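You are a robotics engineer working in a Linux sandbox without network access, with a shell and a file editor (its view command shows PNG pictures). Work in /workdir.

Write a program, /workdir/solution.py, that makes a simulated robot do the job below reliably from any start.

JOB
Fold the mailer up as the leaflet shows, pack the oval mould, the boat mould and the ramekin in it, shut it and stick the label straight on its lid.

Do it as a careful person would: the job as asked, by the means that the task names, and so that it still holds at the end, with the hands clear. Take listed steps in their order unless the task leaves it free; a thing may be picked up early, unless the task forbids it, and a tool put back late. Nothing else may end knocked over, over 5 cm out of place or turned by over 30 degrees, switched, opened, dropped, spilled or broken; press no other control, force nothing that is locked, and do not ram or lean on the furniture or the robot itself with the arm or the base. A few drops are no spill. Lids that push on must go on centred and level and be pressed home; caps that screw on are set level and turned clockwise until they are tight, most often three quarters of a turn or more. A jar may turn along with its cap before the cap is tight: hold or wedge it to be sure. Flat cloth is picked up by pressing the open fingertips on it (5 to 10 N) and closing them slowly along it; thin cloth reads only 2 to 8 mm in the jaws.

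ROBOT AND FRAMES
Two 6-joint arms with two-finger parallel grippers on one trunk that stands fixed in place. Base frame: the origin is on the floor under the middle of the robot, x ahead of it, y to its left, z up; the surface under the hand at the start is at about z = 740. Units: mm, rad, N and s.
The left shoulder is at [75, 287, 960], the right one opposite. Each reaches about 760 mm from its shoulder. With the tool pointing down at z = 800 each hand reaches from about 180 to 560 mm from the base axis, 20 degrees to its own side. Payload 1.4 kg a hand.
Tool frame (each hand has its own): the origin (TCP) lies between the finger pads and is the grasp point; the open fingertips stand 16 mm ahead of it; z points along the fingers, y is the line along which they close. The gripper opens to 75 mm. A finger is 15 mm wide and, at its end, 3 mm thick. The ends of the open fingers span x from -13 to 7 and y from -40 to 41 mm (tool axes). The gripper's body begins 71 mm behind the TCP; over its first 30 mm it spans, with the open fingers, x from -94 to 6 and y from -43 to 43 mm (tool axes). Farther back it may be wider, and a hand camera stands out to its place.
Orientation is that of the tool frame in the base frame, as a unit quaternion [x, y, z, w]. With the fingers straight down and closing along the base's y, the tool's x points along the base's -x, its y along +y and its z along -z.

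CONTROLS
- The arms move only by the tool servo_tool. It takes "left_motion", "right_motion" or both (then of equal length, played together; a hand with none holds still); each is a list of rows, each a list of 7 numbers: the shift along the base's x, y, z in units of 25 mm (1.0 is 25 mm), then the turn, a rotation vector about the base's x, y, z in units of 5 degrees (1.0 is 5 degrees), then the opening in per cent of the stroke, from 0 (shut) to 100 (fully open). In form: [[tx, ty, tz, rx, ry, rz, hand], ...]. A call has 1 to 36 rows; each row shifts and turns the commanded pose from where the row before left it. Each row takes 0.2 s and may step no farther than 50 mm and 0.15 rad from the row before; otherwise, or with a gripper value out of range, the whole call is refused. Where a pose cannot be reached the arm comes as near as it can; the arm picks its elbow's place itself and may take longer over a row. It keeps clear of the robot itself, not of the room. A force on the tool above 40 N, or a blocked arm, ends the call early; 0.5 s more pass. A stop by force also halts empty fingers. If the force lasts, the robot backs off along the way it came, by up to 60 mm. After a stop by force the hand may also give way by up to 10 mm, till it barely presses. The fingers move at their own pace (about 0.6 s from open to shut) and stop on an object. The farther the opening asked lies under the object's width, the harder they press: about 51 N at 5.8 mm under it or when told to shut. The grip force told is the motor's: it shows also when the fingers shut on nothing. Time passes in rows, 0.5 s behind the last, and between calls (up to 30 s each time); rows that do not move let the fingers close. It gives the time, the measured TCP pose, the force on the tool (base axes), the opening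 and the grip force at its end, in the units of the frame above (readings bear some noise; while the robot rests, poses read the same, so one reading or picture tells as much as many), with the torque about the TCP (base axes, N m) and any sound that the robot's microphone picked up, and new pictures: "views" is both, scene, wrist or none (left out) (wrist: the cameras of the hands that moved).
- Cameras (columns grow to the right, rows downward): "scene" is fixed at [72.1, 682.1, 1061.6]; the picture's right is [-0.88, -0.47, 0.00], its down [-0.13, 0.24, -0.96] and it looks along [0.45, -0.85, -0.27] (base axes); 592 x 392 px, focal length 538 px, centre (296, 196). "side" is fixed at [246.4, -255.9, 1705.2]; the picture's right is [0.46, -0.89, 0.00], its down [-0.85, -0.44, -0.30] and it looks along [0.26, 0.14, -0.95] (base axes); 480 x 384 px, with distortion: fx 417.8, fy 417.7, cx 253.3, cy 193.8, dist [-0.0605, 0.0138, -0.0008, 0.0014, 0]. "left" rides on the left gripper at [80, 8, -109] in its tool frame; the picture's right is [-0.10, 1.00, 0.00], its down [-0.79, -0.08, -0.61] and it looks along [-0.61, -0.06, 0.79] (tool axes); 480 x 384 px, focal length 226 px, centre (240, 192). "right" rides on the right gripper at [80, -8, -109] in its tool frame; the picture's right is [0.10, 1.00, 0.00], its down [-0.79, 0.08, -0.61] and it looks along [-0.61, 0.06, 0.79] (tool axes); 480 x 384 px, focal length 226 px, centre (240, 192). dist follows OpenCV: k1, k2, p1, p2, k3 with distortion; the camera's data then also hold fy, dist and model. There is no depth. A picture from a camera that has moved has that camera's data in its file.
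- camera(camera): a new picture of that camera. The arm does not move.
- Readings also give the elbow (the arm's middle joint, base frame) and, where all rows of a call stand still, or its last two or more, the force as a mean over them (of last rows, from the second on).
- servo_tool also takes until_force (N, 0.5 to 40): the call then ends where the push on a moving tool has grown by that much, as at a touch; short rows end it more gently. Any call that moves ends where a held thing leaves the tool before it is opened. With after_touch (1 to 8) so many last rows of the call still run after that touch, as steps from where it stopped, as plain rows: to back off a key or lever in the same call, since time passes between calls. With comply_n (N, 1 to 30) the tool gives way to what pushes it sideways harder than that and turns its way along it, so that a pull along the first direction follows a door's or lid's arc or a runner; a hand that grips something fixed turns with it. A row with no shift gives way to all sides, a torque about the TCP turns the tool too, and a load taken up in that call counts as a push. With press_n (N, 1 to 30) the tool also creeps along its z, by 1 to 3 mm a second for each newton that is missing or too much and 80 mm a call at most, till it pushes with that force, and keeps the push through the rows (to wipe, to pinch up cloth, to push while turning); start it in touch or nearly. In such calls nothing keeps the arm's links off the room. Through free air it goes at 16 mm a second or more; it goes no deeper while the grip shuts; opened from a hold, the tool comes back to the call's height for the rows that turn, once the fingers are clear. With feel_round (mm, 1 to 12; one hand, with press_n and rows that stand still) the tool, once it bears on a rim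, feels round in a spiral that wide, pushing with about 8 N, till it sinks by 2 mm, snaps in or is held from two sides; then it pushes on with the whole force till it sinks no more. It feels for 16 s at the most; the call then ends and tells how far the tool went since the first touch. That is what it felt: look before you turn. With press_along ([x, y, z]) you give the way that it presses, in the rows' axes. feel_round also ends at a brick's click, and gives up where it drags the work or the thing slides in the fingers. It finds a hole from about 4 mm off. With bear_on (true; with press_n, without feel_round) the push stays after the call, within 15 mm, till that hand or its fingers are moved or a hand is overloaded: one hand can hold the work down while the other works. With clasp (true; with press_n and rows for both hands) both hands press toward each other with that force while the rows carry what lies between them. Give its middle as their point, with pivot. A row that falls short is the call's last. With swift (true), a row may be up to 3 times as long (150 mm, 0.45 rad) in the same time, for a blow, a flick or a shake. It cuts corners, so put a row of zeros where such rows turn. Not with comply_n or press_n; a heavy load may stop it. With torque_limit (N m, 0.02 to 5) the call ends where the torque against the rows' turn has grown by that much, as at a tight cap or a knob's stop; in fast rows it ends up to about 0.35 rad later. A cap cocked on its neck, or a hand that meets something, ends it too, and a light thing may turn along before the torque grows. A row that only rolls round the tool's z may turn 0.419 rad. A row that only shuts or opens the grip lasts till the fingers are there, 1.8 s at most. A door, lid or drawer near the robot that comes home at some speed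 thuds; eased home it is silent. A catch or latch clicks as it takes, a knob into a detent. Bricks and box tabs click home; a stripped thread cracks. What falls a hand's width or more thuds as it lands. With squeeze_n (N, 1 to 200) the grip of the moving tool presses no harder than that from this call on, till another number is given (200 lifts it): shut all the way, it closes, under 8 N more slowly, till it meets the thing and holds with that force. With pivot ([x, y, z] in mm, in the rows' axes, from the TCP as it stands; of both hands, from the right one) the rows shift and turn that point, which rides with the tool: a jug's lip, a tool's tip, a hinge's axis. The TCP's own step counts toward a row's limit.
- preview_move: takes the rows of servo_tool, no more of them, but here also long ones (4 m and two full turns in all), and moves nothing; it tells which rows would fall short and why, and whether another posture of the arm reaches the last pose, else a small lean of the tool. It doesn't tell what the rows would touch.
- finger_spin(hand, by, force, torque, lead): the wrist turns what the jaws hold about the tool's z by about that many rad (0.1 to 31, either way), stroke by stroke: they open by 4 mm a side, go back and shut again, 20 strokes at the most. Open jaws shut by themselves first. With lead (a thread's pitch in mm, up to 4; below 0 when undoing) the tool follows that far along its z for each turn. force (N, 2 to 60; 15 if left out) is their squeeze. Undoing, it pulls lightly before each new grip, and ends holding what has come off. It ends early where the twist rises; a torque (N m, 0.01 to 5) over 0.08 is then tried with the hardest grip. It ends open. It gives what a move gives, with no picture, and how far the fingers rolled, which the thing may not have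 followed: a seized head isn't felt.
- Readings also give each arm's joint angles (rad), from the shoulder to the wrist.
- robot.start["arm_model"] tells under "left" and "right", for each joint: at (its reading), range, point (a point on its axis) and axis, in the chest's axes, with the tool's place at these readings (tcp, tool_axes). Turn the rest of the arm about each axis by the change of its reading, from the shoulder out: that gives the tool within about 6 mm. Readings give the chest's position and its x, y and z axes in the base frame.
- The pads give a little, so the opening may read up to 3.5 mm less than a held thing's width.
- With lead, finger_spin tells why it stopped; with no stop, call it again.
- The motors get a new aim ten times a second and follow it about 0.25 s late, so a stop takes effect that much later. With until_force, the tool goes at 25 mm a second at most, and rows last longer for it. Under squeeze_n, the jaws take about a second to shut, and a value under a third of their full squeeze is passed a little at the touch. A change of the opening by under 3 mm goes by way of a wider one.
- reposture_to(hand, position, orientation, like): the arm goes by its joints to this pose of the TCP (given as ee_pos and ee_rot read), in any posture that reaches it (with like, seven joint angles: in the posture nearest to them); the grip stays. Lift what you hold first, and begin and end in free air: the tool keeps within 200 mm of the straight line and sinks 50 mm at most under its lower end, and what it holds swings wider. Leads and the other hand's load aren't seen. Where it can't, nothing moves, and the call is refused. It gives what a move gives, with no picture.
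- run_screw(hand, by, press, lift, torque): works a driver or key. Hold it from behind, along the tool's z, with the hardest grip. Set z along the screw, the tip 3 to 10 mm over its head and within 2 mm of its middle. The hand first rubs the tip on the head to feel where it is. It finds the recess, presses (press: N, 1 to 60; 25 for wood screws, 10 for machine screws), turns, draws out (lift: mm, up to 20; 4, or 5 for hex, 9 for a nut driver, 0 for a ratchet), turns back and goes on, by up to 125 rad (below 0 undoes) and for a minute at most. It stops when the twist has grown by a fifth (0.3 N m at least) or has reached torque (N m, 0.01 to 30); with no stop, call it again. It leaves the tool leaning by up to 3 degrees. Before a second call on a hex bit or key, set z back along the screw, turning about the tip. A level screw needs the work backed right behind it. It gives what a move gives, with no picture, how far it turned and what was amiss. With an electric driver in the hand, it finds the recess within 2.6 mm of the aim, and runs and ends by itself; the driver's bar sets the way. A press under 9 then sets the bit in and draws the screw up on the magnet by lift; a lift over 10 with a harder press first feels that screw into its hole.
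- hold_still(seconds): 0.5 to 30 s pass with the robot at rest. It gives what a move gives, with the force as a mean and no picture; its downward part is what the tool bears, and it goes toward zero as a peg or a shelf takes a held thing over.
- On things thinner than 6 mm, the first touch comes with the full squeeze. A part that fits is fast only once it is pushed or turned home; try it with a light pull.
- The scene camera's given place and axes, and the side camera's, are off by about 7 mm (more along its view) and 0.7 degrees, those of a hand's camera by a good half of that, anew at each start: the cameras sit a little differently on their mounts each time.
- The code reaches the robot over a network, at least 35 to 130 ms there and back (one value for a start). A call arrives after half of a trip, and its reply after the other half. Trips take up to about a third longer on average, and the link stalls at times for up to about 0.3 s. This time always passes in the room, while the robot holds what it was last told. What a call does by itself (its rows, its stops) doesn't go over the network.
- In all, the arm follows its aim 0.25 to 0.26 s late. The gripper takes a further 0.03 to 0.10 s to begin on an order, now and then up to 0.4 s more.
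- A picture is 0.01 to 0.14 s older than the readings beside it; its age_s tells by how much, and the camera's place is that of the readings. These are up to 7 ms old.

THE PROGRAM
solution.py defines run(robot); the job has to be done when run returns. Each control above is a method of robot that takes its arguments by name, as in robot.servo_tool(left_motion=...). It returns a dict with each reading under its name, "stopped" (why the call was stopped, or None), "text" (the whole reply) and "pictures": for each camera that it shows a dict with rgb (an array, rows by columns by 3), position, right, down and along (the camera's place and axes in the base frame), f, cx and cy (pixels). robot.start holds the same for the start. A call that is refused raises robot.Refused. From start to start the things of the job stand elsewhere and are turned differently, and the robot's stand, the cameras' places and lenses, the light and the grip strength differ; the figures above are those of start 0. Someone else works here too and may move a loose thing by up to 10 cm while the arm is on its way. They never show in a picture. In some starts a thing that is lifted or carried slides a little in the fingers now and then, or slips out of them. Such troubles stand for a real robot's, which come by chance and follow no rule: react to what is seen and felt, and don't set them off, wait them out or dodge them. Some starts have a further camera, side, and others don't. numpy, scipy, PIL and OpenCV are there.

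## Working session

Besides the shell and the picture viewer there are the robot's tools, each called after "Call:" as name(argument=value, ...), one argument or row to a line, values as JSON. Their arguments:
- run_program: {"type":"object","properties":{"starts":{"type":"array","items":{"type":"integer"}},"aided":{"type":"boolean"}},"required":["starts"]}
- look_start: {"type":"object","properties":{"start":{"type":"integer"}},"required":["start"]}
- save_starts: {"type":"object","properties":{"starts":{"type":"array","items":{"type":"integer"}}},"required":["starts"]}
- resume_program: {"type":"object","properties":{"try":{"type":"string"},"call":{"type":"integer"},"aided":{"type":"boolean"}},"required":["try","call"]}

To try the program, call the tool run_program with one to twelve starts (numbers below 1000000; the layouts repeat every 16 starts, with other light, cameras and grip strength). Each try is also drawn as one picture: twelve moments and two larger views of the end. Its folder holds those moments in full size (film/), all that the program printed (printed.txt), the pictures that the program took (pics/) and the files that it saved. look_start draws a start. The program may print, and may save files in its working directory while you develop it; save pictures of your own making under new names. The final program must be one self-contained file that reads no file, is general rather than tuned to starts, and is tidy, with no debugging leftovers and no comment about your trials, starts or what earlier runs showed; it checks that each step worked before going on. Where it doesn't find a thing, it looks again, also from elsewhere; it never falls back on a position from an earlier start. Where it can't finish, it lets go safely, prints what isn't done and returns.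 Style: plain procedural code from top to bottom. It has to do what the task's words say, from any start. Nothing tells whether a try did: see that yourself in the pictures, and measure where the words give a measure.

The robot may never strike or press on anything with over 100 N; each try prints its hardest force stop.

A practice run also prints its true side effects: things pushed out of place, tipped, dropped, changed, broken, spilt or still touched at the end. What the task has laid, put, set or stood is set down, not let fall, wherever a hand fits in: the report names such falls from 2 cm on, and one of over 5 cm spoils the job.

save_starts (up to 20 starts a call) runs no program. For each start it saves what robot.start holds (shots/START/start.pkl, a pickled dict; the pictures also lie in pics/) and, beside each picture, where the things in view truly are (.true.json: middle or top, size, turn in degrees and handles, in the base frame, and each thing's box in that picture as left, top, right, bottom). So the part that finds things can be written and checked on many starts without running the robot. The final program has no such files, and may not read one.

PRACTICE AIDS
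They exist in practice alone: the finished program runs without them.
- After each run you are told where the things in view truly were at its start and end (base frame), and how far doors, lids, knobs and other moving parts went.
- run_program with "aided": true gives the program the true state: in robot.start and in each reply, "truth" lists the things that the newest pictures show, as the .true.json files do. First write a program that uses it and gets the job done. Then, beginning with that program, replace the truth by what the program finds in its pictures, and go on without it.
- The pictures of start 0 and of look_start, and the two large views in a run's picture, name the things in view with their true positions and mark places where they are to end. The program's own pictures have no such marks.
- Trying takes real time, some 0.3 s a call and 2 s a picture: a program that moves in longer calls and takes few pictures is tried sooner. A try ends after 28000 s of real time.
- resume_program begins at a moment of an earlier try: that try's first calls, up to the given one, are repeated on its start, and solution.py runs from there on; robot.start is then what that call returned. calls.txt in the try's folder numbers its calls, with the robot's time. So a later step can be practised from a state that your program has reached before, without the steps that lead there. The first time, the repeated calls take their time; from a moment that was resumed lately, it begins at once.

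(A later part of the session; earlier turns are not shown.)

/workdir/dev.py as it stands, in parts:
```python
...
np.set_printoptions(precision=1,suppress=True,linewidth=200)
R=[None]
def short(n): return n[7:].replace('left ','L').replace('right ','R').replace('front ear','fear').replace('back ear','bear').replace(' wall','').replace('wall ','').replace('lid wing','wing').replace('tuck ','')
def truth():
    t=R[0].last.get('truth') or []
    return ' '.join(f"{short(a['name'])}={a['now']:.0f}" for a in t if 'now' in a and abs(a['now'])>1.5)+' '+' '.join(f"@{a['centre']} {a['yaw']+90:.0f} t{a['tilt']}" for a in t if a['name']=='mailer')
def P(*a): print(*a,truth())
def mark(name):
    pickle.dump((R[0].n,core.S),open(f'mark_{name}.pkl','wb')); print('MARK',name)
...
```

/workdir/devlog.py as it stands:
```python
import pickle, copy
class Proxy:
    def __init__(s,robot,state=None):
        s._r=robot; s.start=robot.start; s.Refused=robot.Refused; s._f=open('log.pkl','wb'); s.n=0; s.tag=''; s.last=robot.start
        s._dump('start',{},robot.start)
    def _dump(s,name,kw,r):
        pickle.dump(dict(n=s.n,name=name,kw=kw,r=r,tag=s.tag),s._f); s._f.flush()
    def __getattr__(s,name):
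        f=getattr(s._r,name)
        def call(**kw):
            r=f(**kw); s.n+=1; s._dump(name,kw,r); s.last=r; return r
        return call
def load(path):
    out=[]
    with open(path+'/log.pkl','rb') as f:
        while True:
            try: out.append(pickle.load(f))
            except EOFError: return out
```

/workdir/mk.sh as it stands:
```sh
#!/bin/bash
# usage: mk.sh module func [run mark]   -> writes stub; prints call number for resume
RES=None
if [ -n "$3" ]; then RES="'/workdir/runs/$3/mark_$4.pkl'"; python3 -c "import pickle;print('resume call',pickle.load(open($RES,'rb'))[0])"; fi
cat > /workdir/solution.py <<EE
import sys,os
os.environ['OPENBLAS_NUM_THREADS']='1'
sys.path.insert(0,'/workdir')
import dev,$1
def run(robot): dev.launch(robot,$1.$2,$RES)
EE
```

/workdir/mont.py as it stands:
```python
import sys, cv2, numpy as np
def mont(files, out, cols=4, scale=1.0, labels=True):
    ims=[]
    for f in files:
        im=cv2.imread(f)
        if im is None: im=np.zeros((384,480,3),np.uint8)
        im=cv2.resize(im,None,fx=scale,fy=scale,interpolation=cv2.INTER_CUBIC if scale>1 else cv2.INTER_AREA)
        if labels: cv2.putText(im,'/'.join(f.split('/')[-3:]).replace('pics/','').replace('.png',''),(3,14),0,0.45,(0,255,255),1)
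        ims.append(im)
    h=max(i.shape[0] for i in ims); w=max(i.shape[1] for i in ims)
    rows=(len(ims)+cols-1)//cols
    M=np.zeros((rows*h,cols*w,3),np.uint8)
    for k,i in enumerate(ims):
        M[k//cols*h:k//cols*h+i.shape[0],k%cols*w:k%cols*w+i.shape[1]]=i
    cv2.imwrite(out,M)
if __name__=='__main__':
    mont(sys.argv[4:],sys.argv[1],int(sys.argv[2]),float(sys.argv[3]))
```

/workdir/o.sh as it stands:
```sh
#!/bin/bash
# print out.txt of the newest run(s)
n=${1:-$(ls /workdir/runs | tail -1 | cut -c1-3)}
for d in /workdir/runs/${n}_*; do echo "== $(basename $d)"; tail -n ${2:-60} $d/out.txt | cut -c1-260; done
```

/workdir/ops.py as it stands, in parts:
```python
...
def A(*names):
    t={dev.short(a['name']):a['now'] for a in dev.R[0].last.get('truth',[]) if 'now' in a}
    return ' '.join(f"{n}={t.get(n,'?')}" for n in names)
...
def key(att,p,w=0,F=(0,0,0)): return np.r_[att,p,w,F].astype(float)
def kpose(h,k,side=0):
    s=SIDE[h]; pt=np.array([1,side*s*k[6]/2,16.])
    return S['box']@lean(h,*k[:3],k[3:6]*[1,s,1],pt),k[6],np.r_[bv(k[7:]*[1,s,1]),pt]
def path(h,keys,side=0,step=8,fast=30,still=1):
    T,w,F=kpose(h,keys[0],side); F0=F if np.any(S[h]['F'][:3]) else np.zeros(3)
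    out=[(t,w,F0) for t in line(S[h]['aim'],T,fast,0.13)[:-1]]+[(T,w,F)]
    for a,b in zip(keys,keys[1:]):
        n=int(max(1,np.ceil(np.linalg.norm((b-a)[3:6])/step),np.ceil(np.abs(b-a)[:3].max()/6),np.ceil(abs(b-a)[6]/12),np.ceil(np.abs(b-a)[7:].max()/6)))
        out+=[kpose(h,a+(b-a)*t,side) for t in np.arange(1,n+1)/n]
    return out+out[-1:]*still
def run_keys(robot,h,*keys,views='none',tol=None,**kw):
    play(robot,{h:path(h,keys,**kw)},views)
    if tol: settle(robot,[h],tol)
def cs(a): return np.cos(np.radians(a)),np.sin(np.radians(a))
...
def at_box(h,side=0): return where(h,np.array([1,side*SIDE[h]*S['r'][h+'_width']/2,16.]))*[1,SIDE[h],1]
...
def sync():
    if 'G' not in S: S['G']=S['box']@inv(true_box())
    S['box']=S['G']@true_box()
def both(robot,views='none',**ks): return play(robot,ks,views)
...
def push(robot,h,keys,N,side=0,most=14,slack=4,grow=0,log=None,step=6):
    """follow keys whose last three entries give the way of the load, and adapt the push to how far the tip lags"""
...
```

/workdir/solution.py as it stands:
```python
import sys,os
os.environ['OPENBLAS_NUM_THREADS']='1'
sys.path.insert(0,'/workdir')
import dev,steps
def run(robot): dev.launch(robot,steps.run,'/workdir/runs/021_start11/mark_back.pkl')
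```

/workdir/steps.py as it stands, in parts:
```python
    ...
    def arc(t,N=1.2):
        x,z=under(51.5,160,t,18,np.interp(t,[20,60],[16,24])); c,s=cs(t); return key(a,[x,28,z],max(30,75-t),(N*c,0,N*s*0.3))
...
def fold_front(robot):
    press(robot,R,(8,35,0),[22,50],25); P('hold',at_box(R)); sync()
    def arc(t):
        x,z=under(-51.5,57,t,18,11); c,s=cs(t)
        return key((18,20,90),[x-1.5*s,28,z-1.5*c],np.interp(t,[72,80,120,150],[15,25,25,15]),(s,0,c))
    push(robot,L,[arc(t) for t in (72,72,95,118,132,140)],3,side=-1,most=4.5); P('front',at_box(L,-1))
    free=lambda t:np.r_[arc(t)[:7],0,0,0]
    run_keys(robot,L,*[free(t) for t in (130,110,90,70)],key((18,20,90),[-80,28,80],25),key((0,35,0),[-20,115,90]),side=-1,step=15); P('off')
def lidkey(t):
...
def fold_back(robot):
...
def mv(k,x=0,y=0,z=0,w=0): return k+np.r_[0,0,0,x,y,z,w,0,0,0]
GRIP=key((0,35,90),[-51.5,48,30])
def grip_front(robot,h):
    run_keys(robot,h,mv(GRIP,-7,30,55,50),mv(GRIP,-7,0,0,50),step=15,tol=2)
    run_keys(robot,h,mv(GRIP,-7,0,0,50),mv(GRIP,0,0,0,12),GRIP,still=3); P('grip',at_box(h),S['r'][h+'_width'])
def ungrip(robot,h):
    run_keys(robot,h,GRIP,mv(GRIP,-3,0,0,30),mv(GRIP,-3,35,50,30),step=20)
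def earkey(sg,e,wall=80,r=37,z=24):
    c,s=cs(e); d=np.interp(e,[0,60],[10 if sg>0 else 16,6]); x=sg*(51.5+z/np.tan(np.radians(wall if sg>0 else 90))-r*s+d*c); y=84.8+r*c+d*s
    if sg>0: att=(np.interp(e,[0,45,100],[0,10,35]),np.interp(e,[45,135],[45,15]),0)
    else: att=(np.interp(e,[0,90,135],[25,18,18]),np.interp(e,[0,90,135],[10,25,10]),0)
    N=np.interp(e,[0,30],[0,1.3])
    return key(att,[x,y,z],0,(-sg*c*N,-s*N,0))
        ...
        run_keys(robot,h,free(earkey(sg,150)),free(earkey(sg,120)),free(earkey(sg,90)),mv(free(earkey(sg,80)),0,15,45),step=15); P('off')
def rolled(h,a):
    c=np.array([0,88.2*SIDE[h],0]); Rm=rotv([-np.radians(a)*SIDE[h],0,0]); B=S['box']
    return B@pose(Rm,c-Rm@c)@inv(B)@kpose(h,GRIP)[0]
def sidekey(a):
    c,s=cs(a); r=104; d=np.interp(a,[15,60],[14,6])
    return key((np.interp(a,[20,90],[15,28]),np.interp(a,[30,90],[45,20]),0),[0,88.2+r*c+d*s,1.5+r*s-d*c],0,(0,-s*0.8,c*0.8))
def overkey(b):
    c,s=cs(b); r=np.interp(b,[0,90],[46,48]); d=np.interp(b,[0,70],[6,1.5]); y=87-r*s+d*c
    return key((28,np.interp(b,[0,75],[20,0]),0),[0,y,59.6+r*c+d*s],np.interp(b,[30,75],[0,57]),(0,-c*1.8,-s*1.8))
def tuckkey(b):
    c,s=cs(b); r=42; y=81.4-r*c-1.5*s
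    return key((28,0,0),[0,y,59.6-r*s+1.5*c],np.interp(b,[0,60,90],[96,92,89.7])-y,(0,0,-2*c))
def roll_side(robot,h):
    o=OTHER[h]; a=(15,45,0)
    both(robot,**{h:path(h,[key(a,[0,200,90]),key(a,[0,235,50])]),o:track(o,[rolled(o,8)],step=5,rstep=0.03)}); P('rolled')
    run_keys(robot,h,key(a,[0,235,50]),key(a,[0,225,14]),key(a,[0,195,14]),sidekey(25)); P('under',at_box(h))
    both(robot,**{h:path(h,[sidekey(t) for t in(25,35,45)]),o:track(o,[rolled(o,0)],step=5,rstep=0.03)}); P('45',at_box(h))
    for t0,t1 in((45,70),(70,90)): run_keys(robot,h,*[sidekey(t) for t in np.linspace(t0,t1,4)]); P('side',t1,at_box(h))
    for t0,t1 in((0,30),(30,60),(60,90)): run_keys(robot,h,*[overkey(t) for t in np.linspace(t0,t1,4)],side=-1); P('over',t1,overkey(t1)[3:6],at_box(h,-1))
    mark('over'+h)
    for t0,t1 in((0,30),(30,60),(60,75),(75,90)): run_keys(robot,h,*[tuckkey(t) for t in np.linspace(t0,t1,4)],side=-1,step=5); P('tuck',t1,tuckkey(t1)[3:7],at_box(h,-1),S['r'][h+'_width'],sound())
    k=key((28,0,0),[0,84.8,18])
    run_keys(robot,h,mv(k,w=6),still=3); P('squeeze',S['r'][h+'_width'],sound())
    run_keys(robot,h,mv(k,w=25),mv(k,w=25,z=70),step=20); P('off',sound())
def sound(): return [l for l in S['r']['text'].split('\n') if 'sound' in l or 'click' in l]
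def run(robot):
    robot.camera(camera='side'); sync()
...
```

```bash
cd /workdir
python3 -c "
import devlog
L=devlog.load('runs/022_start11')
for e in L:
    if e['n'] in(97,98,99): print(e['n'],[k for k in e['r'] if 'left' not in k and 'right' not in k],e['r']['text'][:260].replace('\n',' | '),'...',e['r']['text'][-200:].replace('\n',' | '))
"; ls runs/022_start11/pics; python3 mont.py /tmp/m.png 3 1.0 runs/022_start11/pics/*side.png
```

```text
97 ['stopped', 'text', 'time_s', 'chest position', 'chest axes', 'truth', 'pictures'] time_s: 212.7 | left_ee_pos: [376.5, 49.1, 778.2] | left_ee_rot: [0.685, 0.674, -0.215, 0.174] | left_ft_force: [-2.9, 2.3, 0.6] | left_moment: [-0.36, -0.13, 0.03] | left_width: 2.2 | left_grip_force: 53.2 | left_joint angles: [0.552, 0.611, 0.0, 1.901, 0.372, 1.07, -0.969 ... bow: [197.0, -209.8, 1182.1] | right joints allow a turn about the tool's z of: [1.571, -1.571] | chest position: [-0.1, -0.1, 960.0] | chest axes: [[1.0, 0.0, 0.0002], [0.0, 1.0, 0.0], [-0.0002, 0.0, 1.0]]
98 ['stopped', 'text', 'time_s', 'chest position', 'chest axes', 'truth', 'pictures'] time_s: 214.5 | left_ee_pos: [377.0, 49.8, 778.0] | left_ee_rot: [0.683, 0.676, -0.214, 0.174] | left_ft_force: [-0.2, -0.5, 0.8] | left_moment: [-0.03, 0.0, 0.06] | left_width: 2.2 | left_grip_force: 52.7 | left_joint angles: [0.55, 0.611, 0.0, 1.899, 0.372, 1.072, -0.965] ... est position: [0.1, -0.1, 960.0] | chest axes: [[1.0, 0.0, 0.0], [0.0, 1.0, 0.0], [0.0, 0.0, 1.0]] | stopped in row 5 (right hand): the held thing left the tool; the commanded pose is now the measured one
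99 ['stopped', 'text', 'time_s', 'chest position', 'chest axes', 'truth', 'pictures'] time_s: 215.9 | left_ee_pos: [377.2, 49.8, 778.0] | left_ee_rot: [0.683, 0.676, -0.214, 0.174] | left_ft_force: [-0.6, 0.1, 0.8] | left_mean force: [0.48, 0.52, -0.51] | left_moment: [-0.03, 0.05, 0.02] | left_width: 2.2 | left_grip_force: 52.9 | left_joint angles: [0.55, 0.6 ... bow: [195.0, -212.5, 1180.9] | right joints allow a turn about the tool's z of: [1.571, -2.618] | chest position: [-0.0, -0.1, 960.0] | chest axes: [[1.0, 0.0, 0.0001], [0.0, 1.0, 0.0], [-0.0001, 0.0, 1.0]]
076_side.json
076_side.png
114_side.json
114_side.png
131_side.json
131_side.png
```

View /workdir/runs/022_start11/film.png

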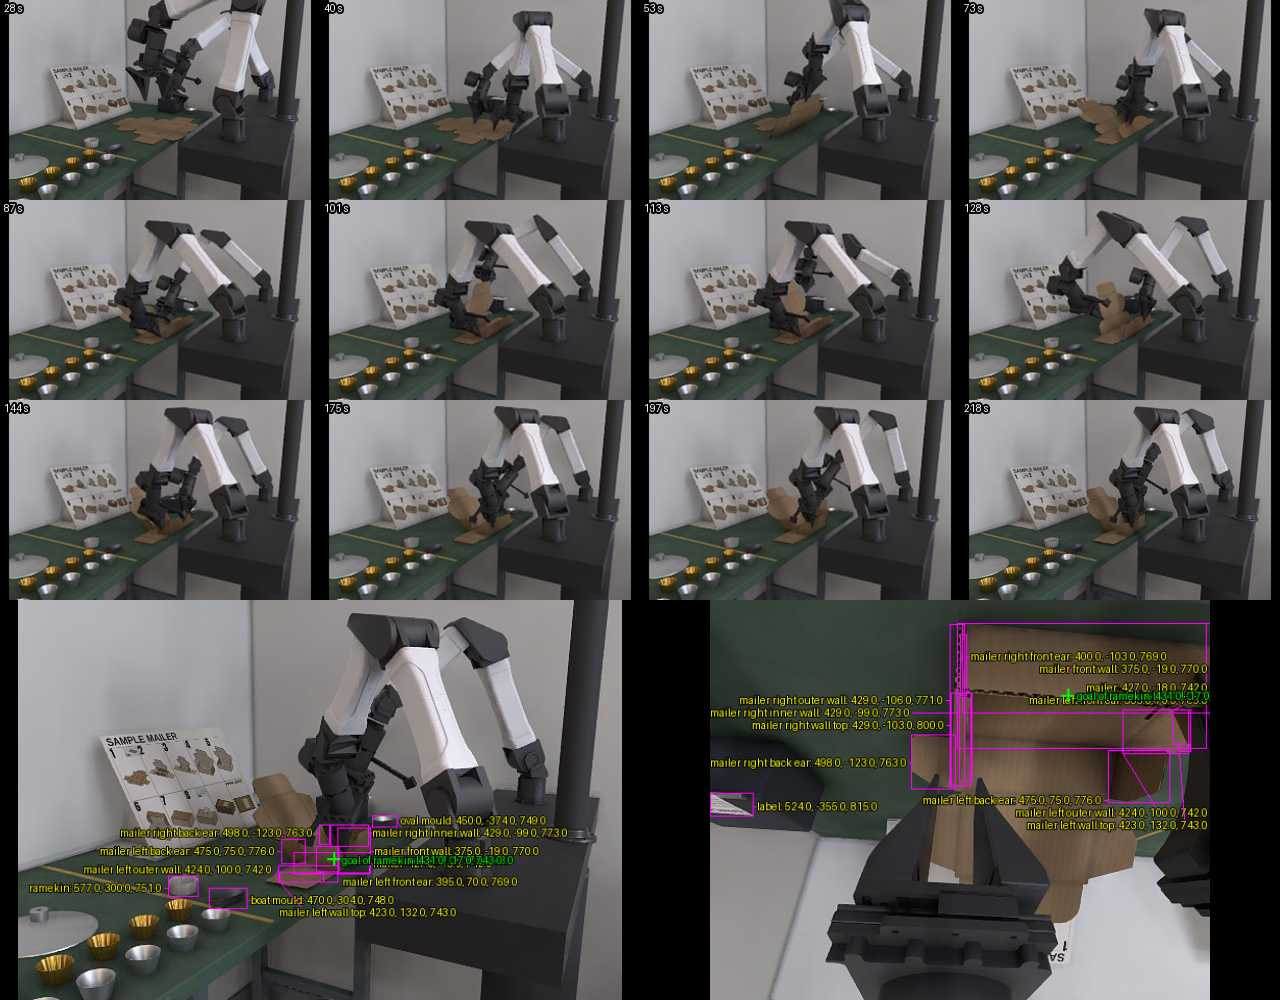

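```bash
cd /workdir && python3 - <<'EOF'
s=open('/workdir/steps.py').read()
a=s.index('def earkey'); b=s.index('def rolled')
s=s[:a]+'''def earkey(sg,e):
    r=37; z=np.interp(e,[0,70],[16,20]) if sg>0 else 24; wall=66 if sg>0 else 90
    c,s=cs(e); d=np.interp(e,[0,60],[10 if sg>0 else 16,6]); x=sg*(51.5+z/np.tan(np.radians(wall))-r*s+d*c); y=84.8+r*c+d*s
    if sg>0: att=(np.interp(e,[0,45,100],[0,10,35]),np.interp(e,[45,135],[45,25]),0)
    else: att=(np.interp(e,[0,90,135],[25,18,18]),np.interp(e,[0,90,135],[10,25,10]),0)
    N=np.interp(e,[0,30],[0,1.3])
    return key(att,[x,y,z],0,(-sg*c*N,-s*N,0))
def free(k): return np.r_[k[:7],0,0,0]
def fold_ears(robot,h):
    for sg,end in((1,122),(-1,142)):
        k=earkey(sg,-35 if sg>0 else -20)
        run_keys(robot,h,mv(k,0,45,45) if sg>0 else mv(k,z=50),k,step=20); P('at',at_box(h))
        for a,b in((-20,90),(90,end)):
            run_keys(robot,h,*[earkey(sg,e) for e in np.linspace(a,b,7)]); P('ear',b,earkey(sg,b)[3:6],at_box(h))
        run_keys(robot,h,free(earkey(sg,end)),free(earkey(sg,90)),mv(free(earkey(sg,80)),0,15,45),step=15); P('off')
'''+s[b:]
s+='''    grip_front(robot,R); ungrip(robot,L); sync(); roll_side(robot,L); ungrip(robot,R)
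    both(robot,**{h:path(h,[key((20,30,45),[-40,130,170],75)]) for h in HANDS}); P('free')
    for c in('side','left','right'): robot.camera(camera=c); P(c)
    mark('tray')
'''
s=s.replace("""    for t0,t1 in((0,30),(30,60),(60,75),(75,90)): run_keys""","""    for t0,t1 in((0,60),(60,90)): run_keys""").replace("for t0,t1 in((0,30),(30,60),(60,90)): run_keys(robot,h,*[overkey(t) for t in np.linspace(t0,t1,4)]","for t0,t1 in((0,90),): run_keys(robot,h,*[overkey(t) for t in np.linspace(t0,t1,10)]").replace("for t0,t1 in((45,70),(70,90)): run_keys(robot,h,*[sidekey(t) for t in np.linspace(t0,t1,4)])","for t0,t1 in((45,90),): run_keys(robot,h,*[sidekey(t) for t in np.linspace(t0,t1,7)])")
s=s.replace("def sound(): return [l for l in S['r']['text'].split('\\n') if 'sound' in l or 'click' in l]","def sound(): return [(k,v) for k,v in S['r'].items() if 'sound' in k or 'heard' in k]")
open('/workdir/steps.py','w').write(s)
s=open('/workdir/dev.py').read()
s=s.replace("""for a in t if 'now' in a and abs(a['now'])>1.5)""","""for a in sorted(t,key=lambda a:short(a['name'])) if 'now' in a and abs(a['now'])>1.5 and (a['name'] not in SEEN or abs(SEEN[a['name']]-a['now'])>1.5) and not SEEN.update({a['name']:a['now']}))""").replace("R=[None]","R=[None]; SEEN={}")
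s=s.replace("and abs(a['now'])>1.5 and (a['name'] not in SEEN or abs(SEEN[a['name']]-a['now'])>1.5)","and abs(SEEN.get(a['name'],0)-a['now'])>1.5")
open('/workdir/dev.py','w').write(s)
EOF
./mk.sh steps run 021_start11 back
```

```text
resume call 55
```

Call:
resume_program(
  try="021_start11",
  call=55,
  aided=true,
)

```text
start 11: the program ran to its end; ended at 258 s after 62 calls; force stops 0; side effects: none; picture: runs/023_start11/film.png
truly, at the start (base frame, mm): mailer middle [427.0, -25.0, 741.0], turned -90.0 degrees; oval mould middle [450.0, -374.0, 749.0], turned -26.0 degrees; mailer inside top [431.0, -25.0, 743.0], turned -90.0 degrees; boat mould middle [470.0, 304.0, 748.0], turned 167.0 degrees; ramekin middle [577.0, 300.0, 751.0], turned 129.0 degrees; label middle [524.0, -355.0, 815.0], turned -90.0 degrees; mailer right front ear middle [348.0, -132.0, 741.0], turned to -0.0 degrees (shut 90.0, open 0.0); mailer left front ear middle [348.0, 83.0, 741.0], turned to -0.0 degrees (shut 90.0, open 0.0); mailer right wall top middle [427.0, -174.0, 741.0], turned to -0.0 degrees (shut 90.0, open 0.0); mailer right outer wall middle [427.0, -142.0, 741.0], turned to -0.0 degrees (shut 90.0, open 0.0); mailer right inner wall middle [427.0, -206.0, 741.0], turned to -0.0 degrees (shut 90.0, open 0.0); mailer left wall top middle [427.0, 125.0, 741.0], turned to -0.0 degrees (shut 90.0, open 0.0); mailer left outer wall middle [427.0, 93.0, 741.0], turned to -0.0 degrees (shut 90.0, open 0.0); mailer left inner wall middle [427.0, 157.0, 741.0], turned to -0.0 degrees (shut 90.0, open 0.0); mailer front wall middle [347.0, -24.0, 741.0], turned to -0.0 degrees (shut 90.0, open 0.0); mailer right back ear middle [506.0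, -132.0, 741.0], turned to 0.0 degrees (shut 90.0, open 0.0)
truly, at the end (base frame, mm): mailer middle [421.0, -36.0, 741.0], turned -90.0 degrees; oval mould middle [450.0, -374.0, 749.0], turned -26.0 degrees; mailer inside top [425.0, -36.0, 743.0], turned -90.0 degrees; boat mould middle [470.0, 304.0, 748.0], turned 167.0 degrees; ramekin middle [577.0, 300.0, 751.0], turned 129.0 degrees; label middle [524.0, -355.0, 815.0], turned -90.0 degrees; mailer right inner wall middle [422.0, -152.0, 807.0], turned to 59.2 degrees (shut 90.0, open 0.0); mailer right wall top middle [422.0, -169.0, 783.0], turned to 31.7 degrees (shut 90.0, open 0.0); mailer right front ear middle [383.0, -125.0, 774.0], turned to 79.0 degrees (shut 90.0, open 0.0); mailer left front ear middle [382.0, 54.0, 774.0], turned to 75.5 degrees (shut 90.0, open 0.0); mailer right outer wall middle [422.0, -146.0, 760.0], turned to 40.6 degrees (shut 90.0, open 0.0); mailer right lid wing middle [518.0, -133.0, 840.0], turned to 1.1 degrees (shut 90.0, open 0.0); mailer right back ear middle [467.0, -130.0, 775.0], turned to 64.1 degrees (shut 90.0, open 0.0); mailer left lid wing middle [517.0, 63.0, 840.0], turned to 0.9 degrees (shut 90.0, open 0.0); mailer left back ear middle [466.0, 59.0, 775.0], turned to 64.0 degrees (shut 90.0, open 0.0); mailer left inner wall middle [420.0, 145.0, 744.0], turned to -1.5 degrees (shut 90.0, open 0.0)
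truly, parts that move: mailer right front ear turns from 90 (shut) to 0 (open) degrees: -0 at the start, -0.9 to 152.4 on the way, 79 at the end; mailer left front ear turns from 90 (shut) to 0 (open) degrees: -0 at the start, -0.8 to 145.9 on the way, 75.5 at the end; mailer right wall top turns from 90 (shut) to 0 (open) degrees: -0 at the start, -0 to 74.3 on the way, 31.7 at the end; mailer right outer wall turns from 90 (shut) to 0 (open) degrees: -0 at the start, -0 to 90.6 on the way, 40.6 at the end; mailer right inner wall turns from 90 (shut) to 0 (open) degrees: -0 at the start, -0 to 122.3 on the way, 59.2 at the end; mailer left wall top turns from 90 (shut) to 0 (open) degrees: -0 at the start, -0 to 5 on the way, 5 at the end; mailer left outer wall turns from 90 (shut) to 0 (open) degrees: -0 at the start, -0 to 6.5 on the way, 0.2 at the end; mailer left inner wall turns from 90 (shut) to 0 (open) degrees: -0 at the start, -1.6 to 1 on the way, -1.5 at the end
```

```bash
cd /workdir && ./o.sh; python3 mont.py /tmp/m.png 3 1.0 $(ls runs/023_start11/pics/*.png | tail -3)
```

```text
== 023_start11
62 grip [-53.1  46.8  29.7] 2.6 front=91 @[421.0, -21.0, 742.0] -2 t0
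64 at [ 86.3 109.2  18.1]  @[422.0, -19.0, 742.0] -1 t0
65 ear 90 [23.4 90.8 20. ] [22.8 87.8 24. ] Lbear=89 back=70 @[417.0, -20.0, 742.0] 0 t0
66 ear 122 [25.8 70.3 20. ] [32.  68.7 26.9] Lbear=126 back=64 @[418.0, -20.0, 742.0] 0 t0
67 off Lbear=64 @[418.0, -20.0, 742.0] 0 t0
68 at [-82.7 112.5  22. ]  @[418.0, -20.0, 742.0] 0 t0
69 ear 90 [-14.5  90.8  24. ] [-15.1  89.6  22.9] Lfear=83 @[422.0, -20.0, 742.0] -1 t1
70 ear 142 [-24.   59.3  24. ] [-21.4  59.9  25.8] Lfear=146 @[422.0, -20.0, 742.0] 0 t0
71 off Lfear=76 @[421.0, -20.0, 742.0] 0 t0
75 grip [-51.9  47.9  31.7] 2.5  @[421.0, -19.0, 742.0] 0 t1
78 at [ 85.1 106.5  19.1]  @[421.0, -20.0, 742.0] -1 t1
79 ear 90 [23.4 90.8 20. ] [22.5 88.6 20.9] Rbear=86 @[415.0, -18.0, 742.0] -2 t0
80 ear 122 [25.8 70.3 20. ] [28.7 70.2 22.9] Rbear=119 @[416.0, -17.0, 742.0] -1 t0
81 off Rbear=61 @[417.0, -17.0, 742.0] -1 t0
82 at [-84.8 115.6  22.4] back=58 @[417.0, -17.0, 742.0] -1 t0
83 ear 90 [-14.5  90.8  24. ] [-19.1  90.3  22.2] Rfear=80 @[420.0, -17.0, 742.0] -1 t0
84 ear 142 [-24.   59.3  24. ] [-25.2  60.4  23.8] Rfear=152 @[420.0, -17.0, 742.0] -1 t0
85 off Rfear=79 @[419.0, -17.0, 742.0] -1 t0
86 MARK ears
87 rolled Louter=6 front=89 @[420.0, -16.0, 755.0] -1 t7
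88 under [ -2.1 188.9  36.3] Rinner=3 Router=6 Rtop=3 @[422.0, -14.0, 755.0] -1 t8
89 45 [ -1.9 167.1  70.1] Louter=1 Rfear=82 Rinner=8 Router=37 Rtop=9 @[421.0, -20.0, 744.0] -1 t2
90 side 90 [ -1.4  92.9 103.3] Rbear=86 Rfear=89 Rinner=6 Router=85 Rtop=7 @[421.0, -18.0, 743.0] -1 t1
91 over 90 [ 0.  39.  61.1] [-3.2 36.8 60.9] Rbear=88 Rinner=27 Rtop=74 @[421.0, -17.0, 742.0] -1 t0
91 MARK overright
92 tuck 60 [ 0.  59.1 24.  32.9] [ 0.3 55.8 24.1] 33.2 [] Rbear=90 Rinner=93 Router=89 Rtop=58 back=60 @[421.0, -17.0, 742.0] 0 t0
93 tuck 90 [ 0.  79.9 17.6  9.8] [ 0.9 74.4 20.3] 13.7 [] Rinner=116 @[421.0, -16.0, 742.0] 0 t0
94 squeeze 8.6 [] Rinner=122 Router=90 @[421.0, -16.0, 742.0] 0 t0
95 off [] Rbear=65 Rfear=86 Rinner=67 Router=50 Rtop=37 @[419.0, -23.0, 745.0] -1 t2
96 MARK sideR
102 grip [-48.   29.5  40.9] 2.6 Rbear=98 Rfear=89 Rinner=94 Router=84 Rtop=21 front=91 @[422.0, -19.0, 743.0] 0 t1
104 rolled Rbear=68 Rfear=86 Rinner=68 Router=51 Rtop=30 back=66 front=90 @[422.0, -36.0, 751.0] 1 t6
105 under [ -1.5 189.   32.8] Louter=3 @[422.0, -36.0, 751.0] 1 t6
106 45 [ -1.8 167.1  70.6] Linner=-2 Louter=0 Ltop=5 @[426.0, -34.0, 741.0] 0 t0
107 side 90 [ -2.5  90.9 104.7]  @[426.0, -33.0, 741.0] 0 t0
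108 over 90 [ 0.  39.  61.1] [-7.9 44.8 53.2]  @[426.0, -33.0, 741.0] 0 t0
108 MARK overleft
109 tuck 60 [ 0.  59.1 24.  32.9] [-4.4 61.7 18.6] 33.0 []  @[426.0, -33.0, 741.0] 0 t0
110 tuck 90 [ 0.  79.9 17.6  9.8] [ 0.7 73.9 16.3] 9.9 [] Lfear=81 @[426.0, -28.0, 741.0] 0 t0
111 squeeze 5.8 [] Lfear=83 @[426.0, -28.0, 741.0] 0 t0
112 off [] Lfear=76 @[426.0, -28.0, 741.0] 0 t0
114 free Rbear=64 Rfear=79 Rinner=59 Router=41 @[421.0, -36.0, 741.0] 0 t0
115 side  @[421.0, -36.0, 741.0] 0 t0
116 left  @[421.0, -36.0, 741.0] 0 t0
117 right  @[421.0, -36.0, 741.0] 0 t0
117 MARK tray
117 END real 177 cpu 4 sim None
```

View /tmp/m.png

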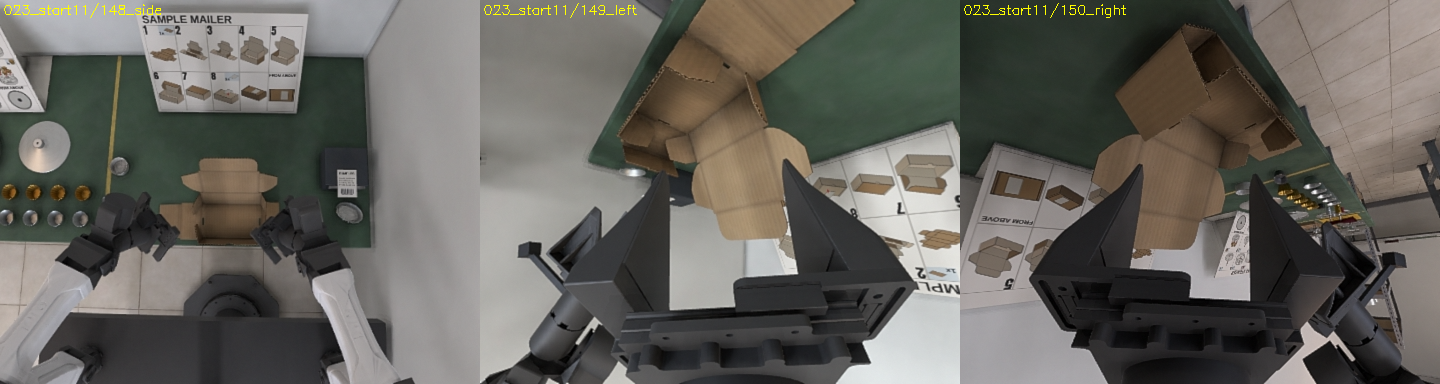

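```bash
cd /workdir
cat > exp7.py <<'EOF'
from steps import *
def run(robot):
    h=R; robot.camera(camera='side'); P('start')
    run_keys(robot,h,*[tuckkey(t) for t in np.linspace(0,90,7)],side=-1,step=6); P('tuck',at_box(h,-1),S['r'][h+'_width'],sound())
    k=key((28,0,0),[0,84.8,22])
    run_keys(robot,h,mv(k,w=7),still=3); P('squeeze',S['r'][h+'_width'],S['r'][h+'_grip_force'],sound())
    for F in (5,10,18,28):
        run_keys(robot,h,mv(k,w=7)+np.r_[np.zeros(9),-F],still=3); P('down',F,at_box(h),S['r'][h+'_width'],sound(),A('back','Rtop','Rinner'))
    k=key((28,0,0),at_box(h))
    run_keys(robot,h,mv(k,w=7),still=2); P('easy',sound())
    run_keys(robot,h,mv(k,w=16),mv(k,w=25),still=2); P('open',sound())
    run_keys(robot,h,mv(k,w=25),mv(k,w=25,z=70),step=20); P('off',sound())
    ungrip(robot,L); robot.camera(camera='side'); P('free'); robot.hold_still(seconds=5); P('later')
EOF
./mk.sh exp7 run 023_start11 overright
```

```text
resume call 91
```

Call:
resume_program(
  try="023_start11",
  call=91,
  aided=true,
)

```text
start 11: the program ran to its end; ended at 226 s after 13 calls; force stops 0; side effects: none; picture: runs/024_start11/film.png
truly, at the start (base frame, mm): mailer middle [427.0, -25.0, 741.0], turned -90.0 degrees; oval mould middle [450.0, -374.0, 749.0], turned -26.0 degrees; mailer inside top [431.0, -25.0, 743.0], turned -90.0 degrees; boat mould middle [470.0, 304.0, 748.0], turned 167.0 degrees; ramekin middle [577.0, 300.0, 751.0], turned 129.0 degrees; label middle [524.0, -355.0, 815.0], turned -90.0 degrees; mailer right front ear middle [348.0, -132.0, 741.0], turned to -0.0 degrees (shut 90.0, open 0.0); mailer left front ear middle [348.0, 83.0, 741.0], turned to -0.0 degrees (shut 90.0, open 0.0); mailer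 right wall top middle [427.0, -174.0, 741.0], turned to -0.0 degrees (shut 90.0, open 0.0); mailer right outer wall middle [427.0, -142.0, 741.0], turned to -0.0 degrees (shut 90.0, open 0.0); mailer right inner wall middle [427.0, -206.0, 741.0], turned to -0.0 degrees (shut 90.0, open 0.0); mailer left wall top middle [427.0, 125.0, 741.0], turned to -0.0 degrees (shut 90.0, open 0.0); mailer left outer wall middle [427.0, 93.0, 741.0], turned to -0.0 degrees (shut 90.0, open 0.0); mailer left inner wall middle [427.0, 157.0, 741.0], turned to -0.0 degrees (shut 90.0, open 0.0); mailer front wall middle [347.0, -24.0, 741.0], turned to -0.0 degrees (shut 90.0, open 0.0); mailer right back ear middle [506.0, -132.0, 741.0], turned to 0.0 degrees (shut 90.0, open 0.0)
truly, at the end (base frame, mm): mailer middle [420.0, -23.0, 741.0], turned -92.0 degrees; oval mould middle [450.0, -374.0, 749.0], turned -26.0 degrees; mailer inside top [424.0, -24.0, 743.0], turned -92.0 degrees; boat mould middle [470.0, 304.0, 748.0], turned 167.0 degrees; ramekin middle [577.0, 300.0, 751.0], turned 129.0 degrees; label middle [524.0, -355.0, 815.0], turned -90.0 degrees; mailer right inner wall middle [417.0, -123.0, 802.0], turned to 72.7 degrees (shut 90.0, open 0.0); mailer left front ear middle [384.0, 69.0, 774.0], turned to 75.3 degrees (shut 90.0, open 0.0); mailer right wall top middle [416.0, -149.0, 790.0], turned to 37.1 degrees (shut 90.0, open 0.0); mailer right front ear middle [379.0, -111.0, 774.0], turned to 79.2 degrees (shut 90.0, open 0.0); mailer right outer wall middle [416.0, -130.0, 764.0], turned to 50.0 degrees (shut 90.0, open 0.0); mailer right back ear middle [463.0, -119.0, 775.0], turned to 65.7 degrees (shut 90.0, open 0.0); mailer left outer wall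 middle [424.0, 94.0, 742.0], turned to 0.6 degrees (shut 90.0, open 0.0); mailer right lid wing middle [517.0, -125.0, 838.0], turned to 1.1 degrees (shut 90.0, open 0.0); mailer front wall middle [360.0, -21.0, 769.0], turned to 73.5 degrees (shut 90.0, open 0.0); mailer left back ear middle [469.0, 70.0, 775.0], turned to 64.2 degrees (shut 90.0, open 0.0)
truly, parts that move: mailer right front ear turns from 90 (shut) to 0 (open) degrees: -0 at the start, -0.9 to 152.7 on the way, 79.2 at the end; mailer left front ear turns from 90 (shut) to 0 (open) degrees: -0 at the start, -0.8 to 145.3 on the way, 75.3 at the end; mailer right wall top turns from 90 (shut) to 0 (open) degrees: -0 at the start, -0 to 72.7 on the way, 37.1 at the end; mailer right outer wall turns from 90 (shut) to 0 (open) degrees: -0 at the start, -0 to 90.5 on the way, 50 at the end; mailer right inner wall turns from 90 (shut) to 0 (open) degrees: -0 at the start, -0 to 123 on the way, 72.7 at the end; mailer left wall top turns from 90 (shut) to 0 (open) degrees: -0 at the start, -0 to 1.2 on the way, 1 at the end; mailer left outer wall turns from 90 (shut) to 0 (open) degrees: -0 at the start, -0 to 6.6 on the way, 0.6 at the end; mailer left inner wall turns from 90 (shut) to 0 (open) degrees: -0 at the start, -0 to -0 on the way, -0 at the end
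```

```bash
cd /workdir && ./o.sh
```

```text
== 024_start11
92 start Lbear=64 Lfear=75 Rbear=89 Rfear=89 Rinner=27 Router=85 Rtop=73 front=90 @[420.0, -18.0, 742.0] -1 t0
93 tuck [ 0.2 74.7 28.4] 13.5 [] Rinner=114 Router=90 Rtop=56 @[420.0, -17.0, 742.0] 0 t0
94 squeeze 8.5 33.2 [] Rinner=123 @[421.0, -17.0, 742.0] 0 t0
95 down 5 [-0.9 84.5 27. ] 8.5 [] back=? Rtop=56.2 Rinner=122.8  @[421.0, -17.0, 742.0] 0 t0
96 down 10 [-1.2 84.  27. ] 8.4 [] back=? Rtop=56.3 Rinner=122.8  @[421.0, -17.0, 742.0] 0 t0
97 down 18 [-5.9 86.2 20.5] 8.4 [] back=? Rtop=56.7 Rinner=122.5  @[421.0, -17.0, 742.0] 0 t0
98 down 28 [-8.9 86.6 18.5] 8.4 [] back=? Rtop=57.0 Rinner=122.3  @[421.0, -17.0, 742.0] 0 t0
99 easy []  @[421.0, -17.0, 742.0] 0 t0
100 open [] Rinner=117 Rtop=41 back=62 @[421.0, -18.0, 742.0] 0 t0
101 off [] Rbear=66 Rfear=86 Rinner=73 Router=51 Rtop=37 @[417.0, -24.0, 743.0] -1 t1
103 free Rfear=79 front=74 @[420.0, -23.0, 741.0] -2 t0
104 later  @[420.0, -23.0, 741.0] -2 t0
104 END real 28 cpu 1 sim 225.9
```

```bash
cd /workdir
python3 - <<'EOF'
s=open('/workdir/steps.py').read()
s=s.replace("""    push(robot,L,[arc(t) for t in (72,72,95,118,132,140)],3,side=-1,most=4.5); P('front',at_box(L,-1))
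""","""    push(robot,L,[arc(t) for t in (72,72,95,118,132)],3,side=-1,most=4.5); P('front',at_box(L,-1))
    push(robot,L,[arc(t) for t in (132,144,152,158)],5,side=-1,most=10,grow=1.5,slack=3,log='more')
""").replace("[free(t) for t in (130,110,90,70)]","[free(t) for t in (150,130,110,90,70)]")
s=s.replace("k=earkey(sg,-35 if sg>0 else -20)","k=earkey(sg,-35 if sg>0 else -45)").replace("for a,b in((-20,90),(90,end)):","for a,b in((-30,90),(90,end)):")
s=s.replace("def rolled(h,a):","def rolled(h,a,k):").replace("@kpose(h,GRIP)[0]","@kpose(h,k)[0]").replace("def roll_side(robot,h):","def roll_side(robot,h,hold):").replace("rolled(o,8)","rolled(o,9,hold)").replace("rolled(o,0)","rolled(o,0,hold)")
s=s.replace("np.interp(a,[20,90],[15,28])","np.interp(a,[20,70],[15,40])").replace("[0,88.2+r*c","[-8,88.2+r*c").replace("key((28,np.interp(b,[0,75],[20,0]),0),[0,y","key((40,np.interp(b,[0,75],[20,0]),0),[-8,y").replace("key((28,0,0),[0,y","key((40,0,0),[np.interp(b,[0,60],[-8,0]),y").replace("k=key((28,0,0),[0,84.8,18])","k=key((40,0,0),[0,84.8,18])")
s=s[:s.index('def run(robot)')]+'''LID=key((10,40,90),[36,45,135])
def grip_lid(robot,h,t):
    x=51.5+135/np.tan(np.radians(t)); xe=51.5+208*cs(t)[0]; k=key((0,40,90),[(x+xe)/2,45,135],75)
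    run_keys(robot,h,key((0,40,90),[40,170,140],75),mv(k,0,100,40),k,step=25); P('lid',at_box(h))
    run_keys(robot,h,k,key((0,40,90),[60,45,135],30),key((5,40,90),[45,45,135],10),LID,still=3); P('lid',at_box(h),S['r'][h+'_width'])
def run(robot):
    robot.camera(camera='side')
    fold_front(robot); mark('front'); fold_back(robot); mark('back'); sync()
    grip_front(robot,R); run_keys(robot,L,key((0,35,0),[-20,115,15]),key((0,45,0),[20,170,80])); sync(); fold_ears(robot,L)
    grip_front(robot,L); ungrip(robot,R); sync(); run_keys(robot,R,key((0,45,0),[20,170,90])); fold_ears(robot,R); mark('ears')
    rest(robot)
def rest(robot):
    sync(); grip_lid(robot,R,60); ungrip(robot,L); sync(); roll_side(robot,L,LID); mark('sideL')
    grip_front(robot,L); run_keys(robot,R,LID,mv(LID,w=40),mv(LID,20,90,40,60),key((10,40,45),[20,170,120]),step=25); P('let go'); sync(); roll_side(robot,R,GRIP); ungrip(robot,L)
    both(robot,**{h:path(h,[key((20,30,45),[-40,130,170],75)]) for h in HANDS}); P('free')
    for c in('side','left','right'): robot.camera(camera=c); P(c)
    mark('tray')
'''
open('/workdir/steps.py','w').write(s)
EOF
./mk.sh steps run 021_start11 pre
```

```text
resume call 32
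```

Call:
resume_program(
  try="021_start11",
  call=32,
  aided=true,
)

```text
start 11: the program ran to its end; ended at 271 s after 83 calls; force stops 0; side effects: none; picture: runs/025_start11/film.png
truly, at the start (base frame, mm): mailer middle [427.0, -25.0, 741.0], turned -90.0 degrees; oval mould middle [450.0, -374.0, 749.0], turned -26.0 degrees; mailer inside top [431.0, -25.0, 743.0], turned -90.0 degrees; boat mould middle [470.0, 304.0, 748.0], turned 167.0 degrees; ramekin middle [577.0, 300.0, 751.0], turned 129.0 degrees; label middle [524.0, -355.0, 815.0], turned -90.0 degrees; mailer right front ear middle [348.0, -132.0, 741.0], turned to -0.0 degrees (shut 90.0, open 0.0); mailer left front ear middle [348.0, 83.0, 741.0], turned to -0.0 degrees (shut 90.0, open 0.0); mailer right wall top middle [427.0, -174.0, 741.0], turned to -0.0 degrees (shut 90.0, open 0.0); mailer right outer wall middle [427.0, -142.0, 741.0], turned to -0.0 degrees (shut 90.0, open 0.0); mailer right inner wall middle [427.0, -206.0, 741.0], turned to -0.0 degrees (shut 90.0, open 0.0); mailer left wall top middle [427.0, 125.0, 741.0], turned to -0.0 degrees (shut 90.0, open 0.0); mailer left outer wall middle [427.0, 93.0, 741.0], turned to -0.0 degrees (shut 90.0, open 0.0); mailer left inner wall middle [427.0, 157.0, 741.0], turned to -0.0 degrees (shut 90.0, open 0.0); mailer front wall middle [347.0, -24.0, 741.0], turned to -0.0 degrees (shut 90.0, open 0.0); mailer right back ear middle [506.0, -132.0, 741.0], turned to 0.0 degrees (shut 90.0, open 0.0)
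truly, at the end (base frame, mm): mailer middle [440.0, -12.0, 741.0], turned -103.0 degrees; oval mould middle [450.0, -374.0, 749.0], turned -26.0 degrees; mailer inside top [444.0, -13.0, 743.0], turned -103.0 degrees; boat mould middle [470.0, 304.0, 748.0], turned 167.0 degrees; ramekin middle [577.0, 300.0, 751.0], turned 129.0 degrees; label middle [524.0, -355.0, 815.0], turned -90.0 degrees; mailer left inner wall middle [464.0, 96.0, 814.0], turned to 38.6 degrees (shut 90.0, open 0.0); mailer right lid wing middle [501.0, -126.0, 844.0], turned to 0.3 degrees (shut 90.0, open 0.0); mailer left wall top middle [468.0, 112.0, 788.0], turned to 39.6 degrees (shut 90.0, open 0.0); mailer left front ear middle [423.0, 83.0, 774.0], turned to 78.8 degrees (shut 90.0, open 0.0); mailer right front ear middle [383.0, -92.0, 774.0], turned to 75.9 degrees (shut 90.0, open 0.0); mailer right inner wall middle [401.0, -184.0, 762.0], turned to -0.8 degrees (shut 90.0, open 0.0); mailer right back ear middle [460.0, -114.0, 774.0], turned to 61.7 degrees (shut 90.0, open 0.0); mailer left outer wall middle [464.0, 93.0, 763.0], turned to 48.2 degrees (shut 90.0, open 0.0); mailer right wall top middle [407.0, -157.0, 746.0], turned to 27.8 degrees (shut 90.0, open 0.0); mailer right outer wall middle [414.0, -126.0, 743.0], turned to 2.9 degrees (shut 90.0, open 0.0)
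truly, parts that move: mailer right front ear turns from 90 (shut) to 0 (open) degrees: -0 at the start, -26.9 to 147.3 on the way, 75.9 at the end; mailer left front ear turns from 90 (shut) to 0 (open) degrees: -0 at the start, -26.9 to 152 on the way, 78.8 at the end; mailer right wall top turns from 90 (shut) to 0 (open) degrees: -0 at the start, -0 to 29.1 on the way, 27.8 at the end; mailer right outer wall turns from 90 (shut) to 0 (open) degrees: -0 at the start, -0 to 17.6 on the way, 2.9 at the end; mailer right inner wall turns from 90 (shut) to 0 (open) degrees: -0 at the start, -0.8 to 13.6 on the way, -0.8 at the end; mailer left wall top turns from 90 (shut) to 0 (open) degrees: -0 at the start, -0.1 to 74.5 on the way, 39.6 at the end; mailer left outer wall turns from 90 (shut) to 0 (open) degrees: -0 at the start, -0.3 to 90.4 on the way, 48.2 at the end; mailer left inner wall turns from 90 (shut) to 0 (open) degrees: -0 at the start, -0.1 to 77.1 on the way, 38.6 at the end
```

```bash
cd /workdir && ./o.sh 025 100 | grep -v " at \[" | sed 's/ @.*//' ; python3 mont.py /tmp/m.png 3 1.0 $(ls runs/025_start11/pics/*.png | tail -3)
```

```text
== 025_start11
36 hold [17.6 51.5 -5.4] back=28 front=67
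41 front [-21.7  26.8  33.4] front=133
42 more [-15.2  28.   29.8] [-16.   27.3  30. ] N 6.5 lag 0.7 Lfear=-10 Rfear=-10 front=140
43 more [-11.6  28.   24.4] [-14.4  27.8  26.4] N 8.3 lag 3.0 Lfear=-18 Rfear=-18 front=143
44 more [-9.4 28.  20.1] [-12.   28.5  24.6] N 11.2 lag 5.1 Lfear=-27 Rfear=-27 front=147
45 off Lfear=-10 Rfear=-10 front=79
45 MARK front
49 by [227.   83.7  68.7] 
50 in [205.9  58.5  94. ] Louter=4 back=34
51 lid 70 [126.2  55.  159.4] [131.   59.1 157. ] Lbear=-2 lid=7
52 lid 100 [ 28.4  55.  172.4] [ 34.2  53.1 172.7] Louter=0 back=93
53 lid 125 [-41.9  55.  144.9] [-39.6  50.9 149.6] back=119
54 lid 138 [-72.  55. 119.] [-71.2  54.4 122. ] 
55 lid 148 [-90.7  55.   94.7] [-87.7  52.1  93.8] lid=17
56 back back=72 lid=4
57 off 
57 MARK back
62 grip [-53.8  47.8  28.4] 2.2 front=91
65 ear 90 [23.4 90.8 20. ] [21.9 88.5 19.9] Lbear=89
66 ear 122 [25.8 70.3 20. ] [32.2 70.5 22.5] Lbear=127 back=62
67 off Lbear=65
69 ear 90 [-14.5  90.8  24. ] [-16.6  90.5  23.8] Lfear=81
70 ear 142 [-24.   59.3  24. ] [-24.6  55.5  27. ] Lfear=152
71 off Lfear=79
73 grip [-52.1  46.6  32. ] 2.6 
77 ear 90 [23.4 90.8 20. ] [18.  88.6 20.5] Rbear=89 back=72
78 ear 122 [25.8 70.3 20. ] [29.2 69.5 23.4] Rbear=121 back=63
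79 off Rbear=62
81 ear 90 [-14.5  90.8  24. ] [-16.6  90.7  24.4] Rfear=80
82 ear 142 [-24.   59.3  24. ] [-21.8  58.4  25.8] Rfear=147
83 off Rfear=76
83 MARK ears
84 lid [141.2  44.9 141. ] 
85 lid [ 34.9  50.  132. ] 2.2 back=93 lid=6
87 rolled Router=6 back=90 front=82 lid=9
88 under [ -6.4 188.   37.5] Linner=3 Louter=6 Ltop=3
89 45 [ -6.8 168.   70.8] Lbear=81 Linner=9 Louter=38 Ltop=10 back=87
90 side 90 [ -8.9 127.3  95.3] Lbear=86 Lfear=82 Louter=61 back=89
91 over 90 [-8.  39.  61.1] [-11.4  40.6  61.3] Lbear=89 Lfear=102 Linner=30 Louter=84 Ltop=74 front=79
91 MARK overleft
92 tuck 60 [ 0.  59.1 24.  32.9] [24.7 50.2 58.3] 33.9 [] Lfear=105 Linner=40 Louter=86 Ltop=68 back=91
93 tuck 90 [ 0.  79.9 17.6  9.8] [34.1 67.  62. ] 10.6 [] Lfear=91 Linner=28 Louter=90 Ltop=74 flap=-2 front=82
94 squeeze 5.8 [] Linner=24
95 off [] Lfear=89 Linner=28 Louter=86 Ltop=72
95 MARK sideL
100 grip [-48.6  47.4  32.2] 2.1 Linner=70 Ltop=67 front=86
101 let go back=84
102 rolled Router=1
103 under [ -6.1 187.2  35.8] Router=3
104 45 [ -6.9 169.7  67.4] Rinner=14 Router=18 Rtop=29
105 side 90 [ -7.   87.5 106.3] Router=2
106 over 90 [-8.  39.  61.1] [-14.7  42.7  52.3] 
106 MARK overright
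107 tuck 60 [ 0.  59.1 24.  32.9] [-2.6 61.5 20.8] 33.1 [] Rinner=-1
108 tuck 90 [ 0.  79.9 17.6  9.8] [-0.  79.4 16.9] 10.6 [] Rfear=82
109 squeeze 6.7 [] Rfear=84
110 off [] Rfear=76 lid=4
112 free Lfear=79 Linner=39 Louter=48 Ltop=40
113 side 
114 left 
115 right 
115 MARK tray
115 END real 234 cpu 5 sim None
```

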